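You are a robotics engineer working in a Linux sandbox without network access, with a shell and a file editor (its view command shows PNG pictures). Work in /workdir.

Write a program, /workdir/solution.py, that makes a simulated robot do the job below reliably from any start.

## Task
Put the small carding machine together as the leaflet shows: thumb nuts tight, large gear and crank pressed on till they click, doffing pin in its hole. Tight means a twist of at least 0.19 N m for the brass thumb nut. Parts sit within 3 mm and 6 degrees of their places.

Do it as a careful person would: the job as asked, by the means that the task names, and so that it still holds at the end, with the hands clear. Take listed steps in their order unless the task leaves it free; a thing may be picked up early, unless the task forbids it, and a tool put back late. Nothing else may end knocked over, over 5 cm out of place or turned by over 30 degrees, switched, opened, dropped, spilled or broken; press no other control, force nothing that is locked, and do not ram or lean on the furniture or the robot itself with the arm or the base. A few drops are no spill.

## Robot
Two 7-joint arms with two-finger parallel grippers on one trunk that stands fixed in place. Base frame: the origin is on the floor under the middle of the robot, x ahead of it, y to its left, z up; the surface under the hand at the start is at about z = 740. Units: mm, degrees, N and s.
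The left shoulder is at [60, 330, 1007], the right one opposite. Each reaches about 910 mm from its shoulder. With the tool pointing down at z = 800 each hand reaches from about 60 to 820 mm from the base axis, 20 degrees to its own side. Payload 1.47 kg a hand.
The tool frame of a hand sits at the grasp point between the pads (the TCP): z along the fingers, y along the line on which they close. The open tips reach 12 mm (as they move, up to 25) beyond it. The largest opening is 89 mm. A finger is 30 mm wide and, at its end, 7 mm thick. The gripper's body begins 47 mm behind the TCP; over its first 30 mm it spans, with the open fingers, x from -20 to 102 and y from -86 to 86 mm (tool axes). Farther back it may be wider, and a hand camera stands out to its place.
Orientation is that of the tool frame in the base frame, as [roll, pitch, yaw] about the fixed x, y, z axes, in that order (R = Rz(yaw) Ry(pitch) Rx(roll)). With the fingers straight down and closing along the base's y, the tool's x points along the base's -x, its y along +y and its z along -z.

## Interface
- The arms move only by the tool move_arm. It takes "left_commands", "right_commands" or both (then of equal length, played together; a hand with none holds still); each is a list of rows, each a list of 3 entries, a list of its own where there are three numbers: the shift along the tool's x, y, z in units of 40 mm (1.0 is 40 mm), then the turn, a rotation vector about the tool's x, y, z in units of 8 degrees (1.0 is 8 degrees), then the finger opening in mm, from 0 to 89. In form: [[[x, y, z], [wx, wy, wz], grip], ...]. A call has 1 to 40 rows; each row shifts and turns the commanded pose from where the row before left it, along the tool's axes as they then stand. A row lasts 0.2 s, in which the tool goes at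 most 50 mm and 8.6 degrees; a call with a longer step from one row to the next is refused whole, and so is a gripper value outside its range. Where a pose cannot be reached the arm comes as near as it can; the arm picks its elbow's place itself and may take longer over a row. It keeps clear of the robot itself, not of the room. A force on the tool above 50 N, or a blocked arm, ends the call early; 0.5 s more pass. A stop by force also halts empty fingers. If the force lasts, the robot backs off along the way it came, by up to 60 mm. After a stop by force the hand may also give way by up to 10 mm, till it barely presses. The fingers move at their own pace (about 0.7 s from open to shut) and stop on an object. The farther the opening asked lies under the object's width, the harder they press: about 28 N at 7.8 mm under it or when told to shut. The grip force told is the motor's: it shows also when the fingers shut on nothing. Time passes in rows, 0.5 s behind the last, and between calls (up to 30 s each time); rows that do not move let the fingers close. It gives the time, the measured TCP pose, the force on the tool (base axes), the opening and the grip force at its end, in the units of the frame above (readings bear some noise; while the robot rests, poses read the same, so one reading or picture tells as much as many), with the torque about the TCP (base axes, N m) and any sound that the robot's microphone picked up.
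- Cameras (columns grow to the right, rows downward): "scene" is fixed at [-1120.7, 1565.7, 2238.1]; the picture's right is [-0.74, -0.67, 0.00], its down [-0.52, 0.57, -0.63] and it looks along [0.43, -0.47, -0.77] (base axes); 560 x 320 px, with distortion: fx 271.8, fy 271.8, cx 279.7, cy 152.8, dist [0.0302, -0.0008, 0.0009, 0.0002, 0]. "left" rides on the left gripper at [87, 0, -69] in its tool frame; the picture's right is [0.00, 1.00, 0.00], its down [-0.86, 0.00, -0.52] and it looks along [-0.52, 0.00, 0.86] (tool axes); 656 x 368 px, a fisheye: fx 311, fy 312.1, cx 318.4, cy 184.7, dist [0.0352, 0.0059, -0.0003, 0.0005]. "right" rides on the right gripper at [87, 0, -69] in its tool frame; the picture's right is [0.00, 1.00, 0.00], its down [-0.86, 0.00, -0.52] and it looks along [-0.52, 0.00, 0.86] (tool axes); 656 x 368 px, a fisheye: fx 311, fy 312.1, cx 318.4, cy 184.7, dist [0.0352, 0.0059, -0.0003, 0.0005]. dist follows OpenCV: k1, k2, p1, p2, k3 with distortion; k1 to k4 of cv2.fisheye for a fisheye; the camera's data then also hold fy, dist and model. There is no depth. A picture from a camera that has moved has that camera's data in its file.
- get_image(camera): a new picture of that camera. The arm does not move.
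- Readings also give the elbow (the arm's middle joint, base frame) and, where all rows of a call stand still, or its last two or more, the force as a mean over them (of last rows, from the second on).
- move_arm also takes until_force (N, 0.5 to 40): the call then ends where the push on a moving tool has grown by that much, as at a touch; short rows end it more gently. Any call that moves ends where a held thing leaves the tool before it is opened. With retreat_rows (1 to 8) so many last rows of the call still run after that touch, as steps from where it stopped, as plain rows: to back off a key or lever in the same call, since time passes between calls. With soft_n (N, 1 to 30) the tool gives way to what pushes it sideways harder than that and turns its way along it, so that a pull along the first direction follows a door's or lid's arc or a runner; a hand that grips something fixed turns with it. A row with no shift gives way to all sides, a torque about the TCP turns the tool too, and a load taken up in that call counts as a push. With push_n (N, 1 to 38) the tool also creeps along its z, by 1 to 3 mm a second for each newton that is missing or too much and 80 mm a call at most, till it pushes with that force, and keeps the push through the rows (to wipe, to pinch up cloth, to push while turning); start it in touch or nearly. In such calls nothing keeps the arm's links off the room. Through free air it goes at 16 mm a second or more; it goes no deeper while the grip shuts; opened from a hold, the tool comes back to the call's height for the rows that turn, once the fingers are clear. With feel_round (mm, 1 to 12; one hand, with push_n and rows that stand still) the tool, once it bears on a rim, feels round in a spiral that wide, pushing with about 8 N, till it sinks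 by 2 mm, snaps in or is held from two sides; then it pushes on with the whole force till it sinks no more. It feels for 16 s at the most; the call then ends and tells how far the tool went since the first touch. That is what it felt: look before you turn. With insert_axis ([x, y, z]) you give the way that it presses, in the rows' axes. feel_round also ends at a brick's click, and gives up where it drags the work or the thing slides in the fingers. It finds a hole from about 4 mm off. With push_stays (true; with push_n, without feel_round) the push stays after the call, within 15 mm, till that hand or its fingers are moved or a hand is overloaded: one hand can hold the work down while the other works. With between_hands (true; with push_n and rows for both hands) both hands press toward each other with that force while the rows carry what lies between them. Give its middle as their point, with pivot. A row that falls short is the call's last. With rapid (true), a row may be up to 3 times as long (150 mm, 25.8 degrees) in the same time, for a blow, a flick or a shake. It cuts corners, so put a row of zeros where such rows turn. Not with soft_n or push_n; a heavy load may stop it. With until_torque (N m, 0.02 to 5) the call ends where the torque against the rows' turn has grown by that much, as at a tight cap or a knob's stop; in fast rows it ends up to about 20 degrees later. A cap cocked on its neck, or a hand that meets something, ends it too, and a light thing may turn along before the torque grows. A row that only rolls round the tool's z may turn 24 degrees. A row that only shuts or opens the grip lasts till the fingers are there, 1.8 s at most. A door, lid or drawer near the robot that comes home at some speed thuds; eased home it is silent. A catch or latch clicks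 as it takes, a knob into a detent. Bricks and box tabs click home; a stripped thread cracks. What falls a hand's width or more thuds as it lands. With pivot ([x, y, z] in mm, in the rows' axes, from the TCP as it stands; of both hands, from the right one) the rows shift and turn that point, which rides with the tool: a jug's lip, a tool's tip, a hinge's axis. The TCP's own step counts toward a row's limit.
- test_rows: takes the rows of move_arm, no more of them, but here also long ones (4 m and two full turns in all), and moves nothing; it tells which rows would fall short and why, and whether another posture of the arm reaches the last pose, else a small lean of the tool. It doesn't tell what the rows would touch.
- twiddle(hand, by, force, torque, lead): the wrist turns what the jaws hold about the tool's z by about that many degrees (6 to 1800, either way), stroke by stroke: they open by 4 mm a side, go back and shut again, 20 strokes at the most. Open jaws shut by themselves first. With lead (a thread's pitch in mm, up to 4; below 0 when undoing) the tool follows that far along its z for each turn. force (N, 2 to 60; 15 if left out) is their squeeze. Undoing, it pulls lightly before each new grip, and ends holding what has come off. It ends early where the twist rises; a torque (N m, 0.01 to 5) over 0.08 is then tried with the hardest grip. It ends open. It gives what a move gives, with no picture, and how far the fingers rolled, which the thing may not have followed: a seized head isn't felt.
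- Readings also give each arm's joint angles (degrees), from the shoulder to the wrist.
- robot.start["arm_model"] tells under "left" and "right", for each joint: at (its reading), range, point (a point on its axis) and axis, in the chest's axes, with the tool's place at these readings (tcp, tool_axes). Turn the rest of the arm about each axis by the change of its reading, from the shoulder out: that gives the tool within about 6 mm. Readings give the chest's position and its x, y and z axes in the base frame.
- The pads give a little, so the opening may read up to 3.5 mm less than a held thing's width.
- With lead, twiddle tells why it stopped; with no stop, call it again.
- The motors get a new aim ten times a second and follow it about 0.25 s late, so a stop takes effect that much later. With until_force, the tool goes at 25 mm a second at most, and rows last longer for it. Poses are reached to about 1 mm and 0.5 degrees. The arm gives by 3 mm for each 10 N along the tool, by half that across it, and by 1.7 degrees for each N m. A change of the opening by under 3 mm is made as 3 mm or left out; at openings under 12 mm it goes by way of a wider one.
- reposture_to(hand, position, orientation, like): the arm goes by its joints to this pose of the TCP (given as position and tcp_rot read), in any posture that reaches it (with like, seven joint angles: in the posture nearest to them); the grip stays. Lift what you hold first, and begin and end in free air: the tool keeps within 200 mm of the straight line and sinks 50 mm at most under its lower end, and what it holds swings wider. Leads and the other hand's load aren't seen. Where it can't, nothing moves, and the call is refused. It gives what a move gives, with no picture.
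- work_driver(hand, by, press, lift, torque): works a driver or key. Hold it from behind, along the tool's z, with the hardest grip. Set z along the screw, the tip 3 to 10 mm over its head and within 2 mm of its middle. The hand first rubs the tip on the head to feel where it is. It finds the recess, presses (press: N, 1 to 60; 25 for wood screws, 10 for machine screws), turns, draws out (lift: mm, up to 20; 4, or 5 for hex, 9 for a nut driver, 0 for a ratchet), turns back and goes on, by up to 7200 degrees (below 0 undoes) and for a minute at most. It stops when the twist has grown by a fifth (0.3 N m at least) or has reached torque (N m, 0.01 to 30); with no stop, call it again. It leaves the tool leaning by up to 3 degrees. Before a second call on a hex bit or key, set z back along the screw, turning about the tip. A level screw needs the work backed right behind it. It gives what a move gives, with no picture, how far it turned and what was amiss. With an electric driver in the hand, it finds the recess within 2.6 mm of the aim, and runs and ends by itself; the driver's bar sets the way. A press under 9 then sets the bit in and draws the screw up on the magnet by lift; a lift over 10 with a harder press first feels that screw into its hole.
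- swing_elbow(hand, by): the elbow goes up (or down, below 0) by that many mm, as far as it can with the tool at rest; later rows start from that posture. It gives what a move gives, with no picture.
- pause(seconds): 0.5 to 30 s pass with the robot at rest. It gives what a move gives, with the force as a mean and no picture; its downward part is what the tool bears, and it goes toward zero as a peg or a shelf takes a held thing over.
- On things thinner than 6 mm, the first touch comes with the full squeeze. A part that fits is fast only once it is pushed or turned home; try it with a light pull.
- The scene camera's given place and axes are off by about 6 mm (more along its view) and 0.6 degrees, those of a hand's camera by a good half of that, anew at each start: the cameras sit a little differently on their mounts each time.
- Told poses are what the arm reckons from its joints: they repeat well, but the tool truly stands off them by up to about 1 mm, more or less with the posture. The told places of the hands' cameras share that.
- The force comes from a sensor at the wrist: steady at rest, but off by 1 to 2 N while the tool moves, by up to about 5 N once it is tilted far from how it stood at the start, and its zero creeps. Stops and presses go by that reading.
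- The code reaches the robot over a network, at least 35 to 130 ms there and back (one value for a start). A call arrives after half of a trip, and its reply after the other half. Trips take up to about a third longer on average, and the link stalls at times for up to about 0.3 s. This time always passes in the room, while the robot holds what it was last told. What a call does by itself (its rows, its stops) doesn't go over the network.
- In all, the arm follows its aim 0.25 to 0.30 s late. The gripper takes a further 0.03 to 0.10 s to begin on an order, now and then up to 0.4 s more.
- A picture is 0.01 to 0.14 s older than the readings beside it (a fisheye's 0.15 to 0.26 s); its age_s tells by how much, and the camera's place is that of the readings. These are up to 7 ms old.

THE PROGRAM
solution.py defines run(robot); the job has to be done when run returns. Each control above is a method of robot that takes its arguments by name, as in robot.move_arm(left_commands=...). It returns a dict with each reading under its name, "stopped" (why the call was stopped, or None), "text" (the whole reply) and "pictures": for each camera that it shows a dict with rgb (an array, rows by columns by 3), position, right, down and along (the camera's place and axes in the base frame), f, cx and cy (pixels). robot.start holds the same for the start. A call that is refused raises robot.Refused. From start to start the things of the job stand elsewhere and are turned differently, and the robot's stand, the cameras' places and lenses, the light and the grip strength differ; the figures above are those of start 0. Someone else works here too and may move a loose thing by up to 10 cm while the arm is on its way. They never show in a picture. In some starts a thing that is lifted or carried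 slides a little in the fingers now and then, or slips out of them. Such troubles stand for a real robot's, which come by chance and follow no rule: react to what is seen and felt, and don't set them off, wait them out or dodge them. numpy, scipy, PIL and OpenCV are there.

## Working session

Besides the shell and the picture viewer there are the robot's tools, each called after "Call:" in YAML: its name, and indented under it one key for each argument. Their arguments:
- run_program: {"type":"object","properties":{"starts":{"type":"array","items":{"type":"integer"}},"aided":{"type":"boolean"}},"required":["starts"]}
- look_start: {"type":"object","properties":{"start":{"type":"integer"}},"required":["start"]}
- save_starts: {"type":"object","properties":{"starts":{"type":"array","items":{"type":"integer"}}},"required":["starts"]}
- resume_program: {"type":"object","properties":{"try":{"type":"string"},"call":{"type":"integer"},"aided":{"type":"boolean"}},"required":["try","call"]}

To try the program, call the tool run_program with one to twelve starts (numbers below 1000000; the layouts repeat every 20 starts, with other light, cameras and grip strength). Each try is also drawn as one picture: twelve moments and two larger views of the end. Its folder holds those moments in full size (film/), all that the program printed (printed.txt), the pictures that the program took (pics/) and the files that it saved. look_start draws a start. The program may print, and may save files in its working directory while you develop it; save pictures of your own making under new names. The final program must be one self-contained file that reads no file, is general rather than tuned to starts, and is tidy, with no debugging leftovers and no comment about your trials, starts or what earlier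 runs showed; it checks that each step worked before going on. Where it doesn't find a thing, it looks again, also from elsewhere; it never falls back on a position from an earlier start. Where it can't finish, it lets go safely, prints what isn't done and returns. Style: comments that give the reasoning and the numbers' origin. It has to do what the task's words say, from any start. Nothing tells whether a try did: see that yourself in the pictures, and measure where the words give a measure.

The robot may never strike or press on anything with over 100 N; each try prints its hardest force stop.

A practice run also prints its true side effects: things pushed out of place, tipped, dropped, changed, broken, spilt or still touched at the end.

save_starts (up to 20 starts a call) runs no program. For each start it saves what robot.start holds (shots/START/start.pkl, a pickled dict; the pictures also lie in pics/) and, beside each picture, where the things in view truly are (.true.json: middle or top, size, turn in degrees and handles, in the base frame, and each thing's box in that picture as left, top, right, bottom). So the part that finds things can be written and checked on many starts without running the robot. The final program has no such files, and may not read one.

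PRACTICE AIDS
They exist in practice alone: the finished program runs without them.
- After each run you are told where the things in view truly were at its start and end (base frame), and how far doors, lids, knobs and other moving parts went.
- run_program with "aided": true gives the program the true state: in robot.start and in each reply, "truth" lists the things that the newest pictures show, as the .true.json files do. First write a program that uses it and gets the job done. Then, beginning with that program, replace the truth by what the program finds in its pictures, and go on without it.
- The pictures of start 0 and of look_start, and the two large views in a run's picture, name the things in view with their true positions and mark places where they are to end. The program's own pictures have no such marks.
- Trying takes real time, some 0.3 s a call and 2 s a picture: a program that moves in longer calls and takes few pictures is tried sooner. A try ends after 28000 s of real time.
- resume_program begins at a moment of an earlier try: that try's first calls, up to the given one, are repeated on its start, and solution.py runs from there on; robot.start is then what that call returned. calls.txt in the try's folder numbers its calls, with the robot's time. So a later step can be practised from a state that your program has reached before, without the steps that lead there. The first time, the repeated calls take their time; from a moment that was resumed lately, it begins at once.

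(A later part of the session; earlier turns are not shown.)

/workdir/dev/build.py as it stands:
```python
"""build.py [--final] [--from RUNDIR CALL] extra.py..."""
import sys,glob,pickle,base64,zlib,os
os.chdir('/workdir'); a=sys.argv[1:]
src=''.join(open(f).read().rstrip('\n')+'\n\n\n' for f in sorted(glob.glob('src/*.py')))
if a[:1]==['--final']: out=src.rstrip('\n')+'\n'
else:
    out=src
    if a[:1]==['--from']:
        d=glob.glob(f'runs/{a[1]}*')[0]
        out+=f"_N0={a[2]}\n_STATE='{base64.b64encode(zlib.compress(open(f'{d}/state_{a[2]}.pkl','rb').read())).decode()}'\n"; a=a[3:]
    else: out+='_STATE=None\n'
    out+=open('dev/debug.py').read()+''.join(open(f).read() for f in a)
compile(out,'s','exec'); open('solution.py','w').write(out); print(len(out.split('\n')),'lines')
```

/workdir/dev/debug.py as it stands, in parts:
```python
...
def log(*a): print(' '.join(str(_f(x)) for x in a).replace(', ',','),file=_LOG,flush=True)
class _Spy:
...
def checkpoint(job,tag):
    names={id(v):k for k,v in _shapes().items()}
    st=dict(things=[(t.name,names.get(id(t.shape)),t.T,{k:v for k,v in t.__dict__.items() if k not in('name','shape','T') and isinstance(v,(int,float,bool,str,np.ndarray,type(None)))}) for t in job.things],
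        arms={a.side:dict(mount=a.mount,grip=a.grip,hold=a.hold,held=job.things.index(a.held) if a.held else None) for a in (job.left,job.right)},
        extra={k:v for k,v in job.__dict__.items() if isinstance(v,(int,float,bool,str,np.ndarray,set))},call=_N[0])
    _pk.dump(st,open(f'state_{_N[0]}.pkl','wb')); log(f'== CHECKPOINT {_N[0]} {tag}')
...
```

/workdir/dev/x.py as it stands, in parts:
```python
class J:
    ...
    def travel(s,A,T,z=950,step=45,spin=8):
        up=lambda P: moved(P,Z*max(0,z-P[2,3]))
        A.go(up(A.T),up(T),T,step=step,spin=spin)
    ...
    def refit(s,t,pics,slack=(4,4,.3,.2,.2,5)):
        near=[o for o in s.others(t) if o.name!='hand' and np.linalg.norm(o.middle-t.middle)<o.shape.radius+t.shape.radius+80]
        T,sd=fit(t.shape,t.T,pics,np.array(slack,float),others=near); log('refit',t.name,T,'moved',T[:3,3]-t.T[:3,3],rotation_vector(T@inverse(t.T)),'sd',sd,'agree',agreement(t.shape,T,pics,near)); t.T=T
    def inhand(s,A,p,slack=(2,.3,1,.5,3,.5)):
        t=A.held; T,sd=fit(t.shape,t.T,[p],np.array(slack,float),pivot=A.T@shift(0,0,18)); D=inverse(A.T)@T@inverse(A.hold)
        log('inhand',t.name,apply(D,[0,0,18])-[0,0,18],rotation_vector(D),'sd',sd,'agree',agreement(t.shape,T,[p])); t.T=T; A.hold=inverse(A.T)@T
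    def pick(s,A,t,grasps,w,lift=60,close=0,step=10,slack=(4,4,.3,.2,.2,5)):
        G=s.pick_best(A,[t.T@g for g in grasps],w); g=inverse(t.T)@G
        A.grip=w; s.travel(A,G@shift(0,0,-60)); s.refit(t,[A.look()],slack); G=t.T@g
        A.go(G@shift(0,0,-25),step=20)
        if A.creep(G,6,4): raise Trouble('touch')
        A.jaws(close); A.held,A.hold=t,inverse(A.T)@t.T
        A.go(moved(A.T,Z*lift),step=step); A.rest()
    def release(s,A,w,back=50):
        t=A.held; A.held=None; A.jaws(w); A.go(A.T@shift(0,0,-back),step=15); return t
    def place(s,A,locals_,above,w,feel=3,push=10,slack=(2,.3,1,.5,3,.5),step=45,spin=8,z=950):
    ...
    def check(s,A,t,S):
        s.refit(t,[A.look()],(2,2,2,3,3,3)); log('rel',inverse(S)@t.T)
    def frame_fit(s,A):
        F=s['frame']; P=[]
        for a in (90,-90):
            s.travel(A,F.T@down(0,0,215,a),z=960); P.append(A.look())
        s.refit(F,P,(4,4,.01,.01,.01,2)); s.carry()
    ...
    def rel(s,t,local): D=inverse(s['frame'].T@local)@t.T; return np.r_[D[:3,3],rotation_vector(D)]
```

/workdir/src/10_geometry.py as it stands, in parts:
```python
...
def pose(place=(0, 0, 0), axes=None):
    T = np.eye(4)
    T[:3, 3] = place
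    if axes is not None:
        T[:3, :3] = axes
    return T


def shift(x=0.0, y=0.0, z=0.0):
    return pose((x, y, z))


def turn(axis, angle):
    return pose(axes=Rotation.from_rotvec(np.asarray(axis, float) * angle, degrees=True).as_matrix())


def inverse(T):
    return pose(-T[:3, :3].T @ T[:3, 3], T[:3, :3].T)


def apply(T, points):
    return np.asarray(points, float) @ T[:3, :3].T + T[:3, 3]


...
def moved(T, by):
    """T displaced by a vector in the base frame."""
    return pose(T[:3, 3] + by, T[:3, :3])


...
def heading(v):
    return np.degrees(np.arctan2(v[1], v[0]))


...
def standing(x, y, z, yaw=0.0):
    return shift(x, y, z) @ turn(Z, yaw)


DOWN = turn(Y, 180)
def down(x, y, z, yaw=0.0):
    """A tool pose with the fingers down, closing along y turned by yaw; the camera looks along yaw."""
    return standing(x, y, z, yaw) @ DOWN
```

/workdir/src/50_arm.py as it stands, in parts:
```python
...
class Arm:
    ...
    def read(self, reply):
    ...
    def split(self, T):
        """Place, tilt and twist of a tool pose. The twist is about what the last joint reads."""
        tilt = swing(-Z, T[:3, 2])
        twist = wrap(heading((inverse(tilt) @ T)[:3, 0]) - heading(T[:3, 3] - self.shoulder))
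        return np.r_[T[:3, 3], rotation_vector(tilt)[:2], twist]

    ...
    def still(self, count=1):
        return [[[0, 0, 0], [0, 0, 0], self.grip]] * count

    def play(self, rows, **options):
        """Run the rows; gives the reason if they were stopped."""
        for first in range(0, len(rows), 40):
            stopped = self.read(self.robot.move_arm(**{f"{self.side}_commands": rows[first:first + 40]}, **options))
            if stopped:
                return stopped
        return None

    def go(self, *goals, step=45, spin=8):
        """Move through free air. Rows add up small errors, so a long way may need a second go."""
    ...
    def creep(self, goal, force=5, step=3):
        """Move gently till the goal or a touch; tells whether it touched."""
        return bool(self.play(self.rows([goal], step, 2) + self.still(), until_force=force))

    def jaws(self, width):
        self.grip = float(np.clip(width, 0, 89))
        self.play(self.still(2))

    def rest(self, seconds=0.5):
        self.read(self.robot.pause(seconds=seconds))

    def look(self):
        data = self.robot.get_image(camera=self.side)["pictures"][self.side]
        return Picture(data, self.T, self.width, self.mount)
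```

View /workdir/tmp/a.png

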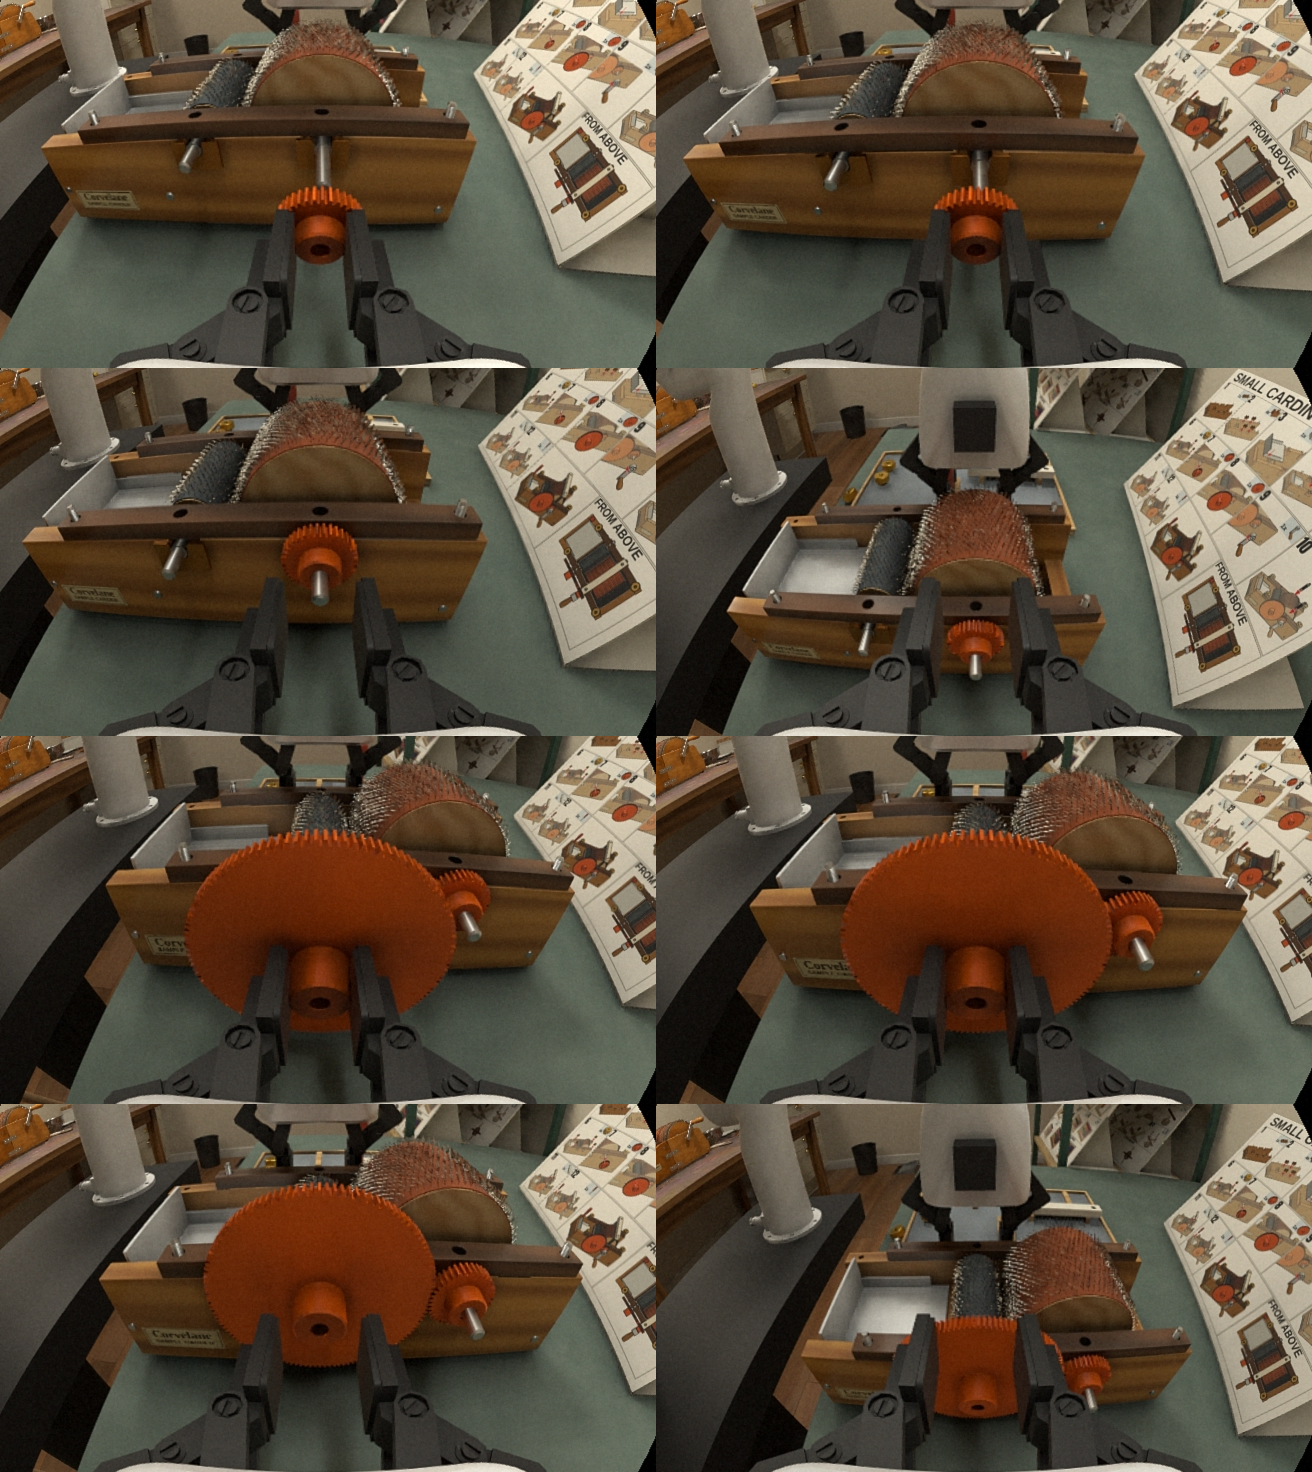

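```bash
cd /workdir && cat > dev/e8.py <<'E'
def run(robot):
    j=J(robot); L,R=j.left,j.right; F=j['frame']
    try:
        j.travel(R,down(420,-330,1000,180)); L.grip=89; j.frame_fit(L)
        L.grip=50; tau=10
        for n,x,y,tipz,dia,length in (('crank',60,-93,4,23.6,15),):
            t=j[n]
            B=F.T@down(x,95,66+22.5,-90); j.travel(L,moved(B,Z*60)); L.go(B,step=10); L.creep(moved(B,-F.T[:3,1]*14),3,1)
            g=lambda a: standing(0,0,tipz,a)@DOWN@turn(Y,-tau)@shift(0,0,-24.8)
            j.pick(R,t,[g(0)],dia+12,lift=70)
            local=pose((x,y,78),np.array([(0,0,-1),(1,0,0),(0,-1,0)]).T); S=F.T@local
            H=lambda h: S@shift(0,0,h)@inverse(R.hold)
            j.travel(R,moved(H(length+40),Z*60),z=930); R.go(H(length+25),step=15); p=R.look(); j.inhand(R,p,(2,.3,.5,.5,2,.5)); j.refit(F,[p],(2,2,2,.01,.01,.5)); S=F.T@local; R.go(H(length+6),step=4); R.look(); log('rel',j.rel(t,local))
            R.creep(H(0),3,1); log('rel',j.rel(t,local))
            axis=(R.T[:3,:3].T@-S[:3,2]).round(3).tolist()
            R.play(R.still(3),push_n=36,feel_round=3,insert_axis=axis); log('rel',j.rel(t,local),'left force',R.reply['left_ft_force']); R.look()
            j.release(R,dia+8,45); R.look(); R.go(moved(R.T,Z*100),step=20); R.look(); t.seat=local
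            L.go(moved(L.T,F.T[:3,1]*8)); L.go(moved(L.T,Z*80)); checkpoint(j,n)
        j.travel(R,down(420,-330,1000,180)); L.grip=89; F.T[2,3]=740; j.frame_fit(L)
        for n,x,y in (('n1',140,-61),):
            t=j[n]; j.pick(L,t,[down(0,0,8+24.8,a) for a in range(0,360,30)],36)
            S=j.place(L,[standing(x,y,96.3,a) for a in range(0,360,30)],9,34,feel=0,slack=(2,.3,.5,.01,.01,.01)); L.held=None; checkpoint(j,n+' on')
            for k in range(4):
                L.read(j.robot.twiddle(hand='left',by=1800,lead=1.0,torque=0.25))
                if L.reply['stopped']: break
            log(L.reply['text'][-200:],list(L.reply))
            L.grip=38; L.go(S@down(0,0,8+24.8,heading(-(inverse(S)@L.T)[:3,0])+60*np.sign(L.split(L.T)[5])*-1)); L.jaws(0); L.rest()
            for k in range(5): L.play([[[0,0,0],[0,0,0.5/8],0]]+L.still(2))
            L.play([[[0,0,0],[0,0,1/8],0]]*20,until_torque=0.1); L.rest()
            L.jaws(38); L.go(L.T@shift(0,0,-50),step=15); t.T=S; j.check(L,t,S); checkpoint(j,n)
    except Trouble as e: log('TROUBLE',e); L.look(); R.look()
E
python3 dev/build.py --from 015 244 dev/x.py dev/e8.py
```

```text
708 lines
```

Call:
resume_program:
  try: "015_start14"
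  call: 244

```text
start 14: the program ran to its end; ended at 743 s after 65 calls; force stops 0; side effects: none; picture: runs/016_start14/film.png
truly, at the start (base frame, mm): carder frame middle [495.0, -57.0, 792.0], turned -19.0 degrees; bronze bearing block middle [342.0, 422.0, 757.0], turned 12.0 degrees; bronze bearing block middle [424.0, 263.0, 757.0], turned -9.0 degrees; bronze bearing block middle [397.0, 320.0, 757.0], turned -90.0 degrees; bronze bearing block middle [362.0, 261.0, 757.0], turned -139.0 degrees; white feed pan middle [591.0, 244.0, 767.0], turned -90.0 degrees; small toothed roller middle [558.0, -286.0, 767.0], turned -81.0 degrees; large toothed drum middle [570.0, -411.0, 800.0], turned -81.0 degrees; dark cap rail middle [512.0, 419.0, 759.0], turned 0.0 degrees; black brush post middle [472.0, 280.0, 795.0], turned -90.0 degrees; dark cap rail middle [512.0, 375.0, 759.0], turned 0.0 degrees; black brush post middle [472.0, 244.0, 795.0], turned -90.0 degrees; small orange gear middle [425.0, -420.0, 755.0], turned -37.0 degrees; small packing brush middle [569.0, 329.0, 760.0], turned -90.0 degrees; red doffing pin middle [474.0, 206.0, 805.0], turned -90.0 degrees; brass thumb nut middle [301.0, 270.0, 751.0], turned -64.0 degrees
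truly, at the end (base frame, mm): carder frame middle [454.0, 55.0, 792.0], turned 3.0 degrees; bronze bearing block middle [517.0, -3.0, 813.0], turned 3.0 degrees; bronze bearing block middle [438.0, -7.0, 813.0], turned 3.0 degrees; white feed pan middle [357.0, 49.0, 811.0], turned 4.0 degrees; small toothed roller middle [435.0, 47.0, 818.0], turned 3.0 degrees; large toothed drum middle [515.0, 44.0, 818.0], turned 3.0 degrees; dark cap rail middle [471.0, 118.0, 830.0], turned 3.0 degrees; black brush post middle [472.0, 280.0, 795.0], turned -90.0 degrees; dark cap rail middle [478.0, -5.0, 830.0], turned 3.0 degrees; black brush post middle [472.0, 244.0, 795.0], turned -90.0 degrees; small orange gear middle [518.0, -25.0, 818.0], turned 3.0 degrees; small packing brush middle [569.0, 329.0, 760.0], turned -90.0 degrees; red doffing pin middle [474.0, 206.0, 805.0], turned -90.0 degrees; brass thumb nut middle [301.0, 270.0, 751.0], turned -64.0 degrees; brass thumb nut middle [598.0, 2.0, 845.0], turned -128.0 degrees; brass thumb nut middle [344.0, 317.0, 755.0], turned -90.0 degrees
```

```bash
cd /workdir && grep -E -v ' image |pause|until_f=6' runs/016_start14/log.txt | awk '/twidd/{f=1} f||!/move_ (left|right)_co?=[0-9]+ \[/' | cut -c1-430
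```

```text
refit frame <[452.0,49.5,740.0] hx1.5 z[0.0,0.0,1.0]> moved [0.68,5.8,-0.0] [0.0,0.0,0.16] sd [0.09,0.06,0.01,0.01,0.01,0.03] agree 0.64
  #252 t493 l move_ left_co=15 until_f=3 [509.7,135.9,828.5] [179.8,0.0,91.5] F [-0.3,0.7,0.4] M [-0.02,-0.04,-0.02] w 49.9 0.1 q7 134 el [212,362,1261] STOP 13 (left hand): touch
grasp <[369.7,-417.9,774.4] hx98.5 z[0.026,-0.172,-0.985]> clear 2.27 twist 114.35
refit crank <[370.5,-421.6,746.1] hx-81.5 z[0.001,0.001,1.0]> moved [0.23,0.64,0.14] [-0.05,0.03,-0.03] sd [0.09,0.27,0.25,0.19,0.17,0.21] agree 0.56
inhand crank [1.84,0.43,0.32] [0.04,-0.09,0.32] sd [0.39,0.16,0.42,0.41,0.55,0.24] agree 0.47
refit frame <[453.9,48.1,740.2] hx1.0 z[0.0,0.0,1.0]> moved [1.86,-1.41,0.22] [-0.0,0.0,-0.51] sd [0.18,0.21,0.15,0.01,0.01,0.09] agree 0.59
rel [-0.03,0.59,20.93,0.1,0.08,-0.05]
  #265 t518 r move_ right_c=22 until_f=3 [515.9,-72.9,820.9] [176.7,-80.2,94.3] F [-0.8,-0.6,0.4] M [-0.03,0.03,-0.25] w 24.2 27.8 q7 -155 el [278,-361,1207] STOP 22 (right hand): touch
rel [-0.53,0.39,0.32,0.0,0.08,-0.06]
  #266 t528 r move_ right_c=3 push_n=36 feel_ro=3 insert_=[0.17,0.001,0.985] [519.2,-51.3,821.0] [177.1,-79.4,95.2] F [-1.9,-1.5,0.2] M [0.03,0.01,-0.27] w 23.8 27.6 q7 -154 el [282,-352,1204] the right tool went since the first touch: [3.0,21.4,0.1] heard: snap STOP 3 (right hand): it sank and bears again,or is held from two sides; the commanded pose is now the measured one
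rel [-0.23,3.41,-21.19,-1.29,-0.73,-0.08] left force [-1.2,2.0,1.0]
== CHECKPOINT 275 crank
refit frame <[453.3,55.5,740.0] hx3.3 z[0.0,0.0,1.0]> moved [-0.58,7.46,-0.0] [0.0,0.0,2.33] sd [0.09,0.06,0.01,0.01,0.01,0.03] agree 0.63
grasp <[342.7,366.8,778.8] hx-0.0 z[-0.0,0.0,-1.0]> clear 5.52 twist -7.42
refit n1 <[343.1,366.2,746.0] hx-0.0 z[0.0,-0.0,1.0]> moved [0.36,-0.56,0.02] [0.02,0.0,-0.0] sd [0.21,0.11,0.29,0.2,0.2,5.0] agree 0.7
seat clear 8.15
inhand n1 [-0.62,0.48,-0.12] [-0.0,0.0,-0.0] sd [0.38,0.13,0.4,0.01,0.01,0.01] agree 0.54
  #293 t575 l move_ left_co=10 until_f=4 [597.2,2.5,874.1] [179.6,0.3,-26.6] F [-1.2,-0.2,0.2] M [0.01,-0.16,-0.01] w 26.5 27.7 q7 27 el [310,313,1168] STOP 7 (left hand): touch
at [-0.37,0.08,5.47]
== CHECKPOINT 293 n1 on
  #294 t636 l twidd by=1800 lead=1.0 torque=0.25 [596.9,2.2,871.0] [179.6,-0.7,142.6] F [-0.3,0.1,0.6] M [0.0,-0.05,0.0] w 39.8 0.1 q7 -154 el [343,339,1098] fingers rolled: 1090.0 strokes: 7
  #295 t695 l twidd by=1800 lead=1.0 torque=0.25 [597.0,2.3,868.9] [179.0,-0.6,142.1] F [-0.6,-0.1,1.1] M [0.02,-0.09,0.0] w 39.8 0.1 q7 -155 el [343,339,1098] fingers rolled: 900.0 strokes: 6
  #296 t726 l twidd by=1800 lead=1.0 torque=0.25 [597.0,2.1,868.2] [-179.5,1.1,-52.2] F [-0.6,0.3,0.3] M [-0.01,-0.09,0.0] w 40.2 0.1 q7 7 el [328,326,1136] fingers rolled: 184.0 strokes: 4 stopped: the twist at the wrist rose to the torque asked for
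93.9]
chest position: [-0.1,-0.1,1007.0]
chest axes: [[1.0,0.0,0.0],[0.0,1.0,0.0],[0.0,0.0,1.0]]
fingers rolled: 184.0
strokes: 4
stopped: the twist at the wrist rose to the torque asked for ['stopped','text','t','left_position','left_tcp_rot','left_ft_force','left_mean force','left_wrist_torque','left_width','left_grip_force','left_joint angles','left_elbow','right_position','right_tcp_rot','right_ft_force','right_mean force','right_wrist_torque','right_width','right_grip_force','right_joint angles','right_elbow','chest position','chest axes','fingers r
  #297 t729 l move_ left_co=9 [596.4,2.9,869.2] [-179.8,-0.3,7.4] F [-0.8,0.2,0.2] M [-0.02,-0.12,0.0] w 36.7 0.1 q7 65 el [319,324,1153]
  #298 t730 l move_ left_co=2 [596.4,2.4,869.1] [-179.9,-0.3,7.3] F [-0.4,-1.2,0.2] M [0.15,-0.09,0.06] w 25.7 27.6 q7 65 el [319,324,1153]
  #300 t732 l move_ left_co=3 [596.4,2.5,869.0] [-179.9,-0.3,7.3] F [-0.7,-0.7,0.3] M [-0.23,-0.12,0.0] w 25.7 27.8 q7 65 el [319,324,1153]
  #301 t734 l move_ left_co=3 [596.4,2.5,869.0] [-180.0,-0.3,7.1] F [-1.6,0.2,0.4] M [-0.14,-0.12,0.21] w 25.7 27.9 q7 65 el [319,324,1153]
  #302 t735 l move_ left_co=3 [596.5,2.5,869.0] [-180.0,-0.3,6.4] F [0.0,-0.6,0.4] M [-0.16,-0.17,0.19] w 25.7 27.7 q7 64 el [319,325,1153]
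  #303 t736 l move_ left_co=3 [596.5,2.5,869.0] [-180.0,-0.3,6.2] F [0.1,-1.4,0.3] M [0.16,-0.13,0.16] w 25.7 27.3 q7 64 el [320,325,1153]
  #304 t737 l move_ left_co=3 [596.6,2.5,869.0] [-180.0,-0.3,5.5] F [-1.3,1.0,0.7] M [-0.14,-0.06,0.26] w 25.7 27.8 q7 63 el [320,325,1152]
  #305 t738 l move_ left_co=20 until_t=0.1 [596.7,2.5,869.0] [-180.0,-0.3,4.1] F [-0.4,0.2,0.4] M [-0.04,-0.07,-0.06] w 25.7 28.2 q7 62 el [320,325,1152] STOP 3 (left hand): the torque grew by the amount asked; the commanded pose is now the measured one
  #307 t741 l move_ left_co=2 [596.7,2.5,868.9] [180.0,-0.3,4.3] F [-0.6,0.1,0.3] M [0.0,-0.09,0.0] w 37.8 0.1 q7 62 el [320,325,1152]
  #308 t742 l move_ left_co=5 [596.3,2.6,919.2] [180.0,-0.3,4.3] F [-0.5,0.5,0.3] M [-0.05,-0.07,0.0] w 37.8 0.1 q7 60 el [311,321,1166]
refit n1 <[597.5,2.8,838.0] hx-26.7 z[0.039,-0.009,0.999]> moved [0.83,0.05,1.71] [0.51,2.24,-0.0] sd [0.5,0.14,0.81,1.14,1.1,3.0] agree 0.83
rel <[0.7,0.4,1.7] hx-0.0 z[0.039,0.01,0.999]>
== CHECKPOINT 309 n1
```

```bash
cd /workdir
cat > dev/s1.py <<'E'
def run(robot):
    truth=robot.start['truth']; truth=truth['things'] if isinstance(truth,dict) else truth
    _pk.dump(truth,open('truth.pkl','wb'))
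    get=lambda n:[t for t in truth if n in t['name']][0]
    robot=_Spy(robot); L,R=Arm(robot,'left'),Arm(robot,'right')
    pan,drum,fr=get('pan'),get('drum'),get('frame')
    lt=standing(*pan['centre'][:2],740,pan['yaw']+90)@shift(-110.4,70.6,0)
    rt=standing(*drum['centre'][:2],740,drum['yaw']+90)@shift(-64,58.5,0)
    def view(A,T):
        try: A.go(T); A.look()
        except Trouble as e: log('TROUBLE',e)
    for A in (L,R):
        A.go(moved(A.T,Z*(1130-A.T[2,3])))
    for A in (L,R): A.go(down(360,300*A.outward,1130,35*A.outward))
    for A,tray in ((R,rt),(L,lt)):
        s=A.outward
        for x,y,yaw in ((360,300,35),(450,250,90),(600,220,180),(470,300,270)): view(A,down(x,y*s,1130,yaw*s))
        c=fr['centre']
        view(A,down(c[0]-30,c[1]+20*s,1000,270*s)); view(A,down(c[0]+20,c[1]+20*s,1000,180*s))
        at=lambda x,y,yaw,z=940: down(*apply(tray,[x,y*s,0])[:2],z,yaw*s)
        for v in ((-30,40,270),(30,0,180),(-30,-80,90),(-120,-40,30)): view(A,at(*v))
        A.go(moved(A.T,Z*100)); A.go(down(360,330*s,1100,90*s))
E
python3 dev/build.py dev/s1.py
```

```text
636 lines
```

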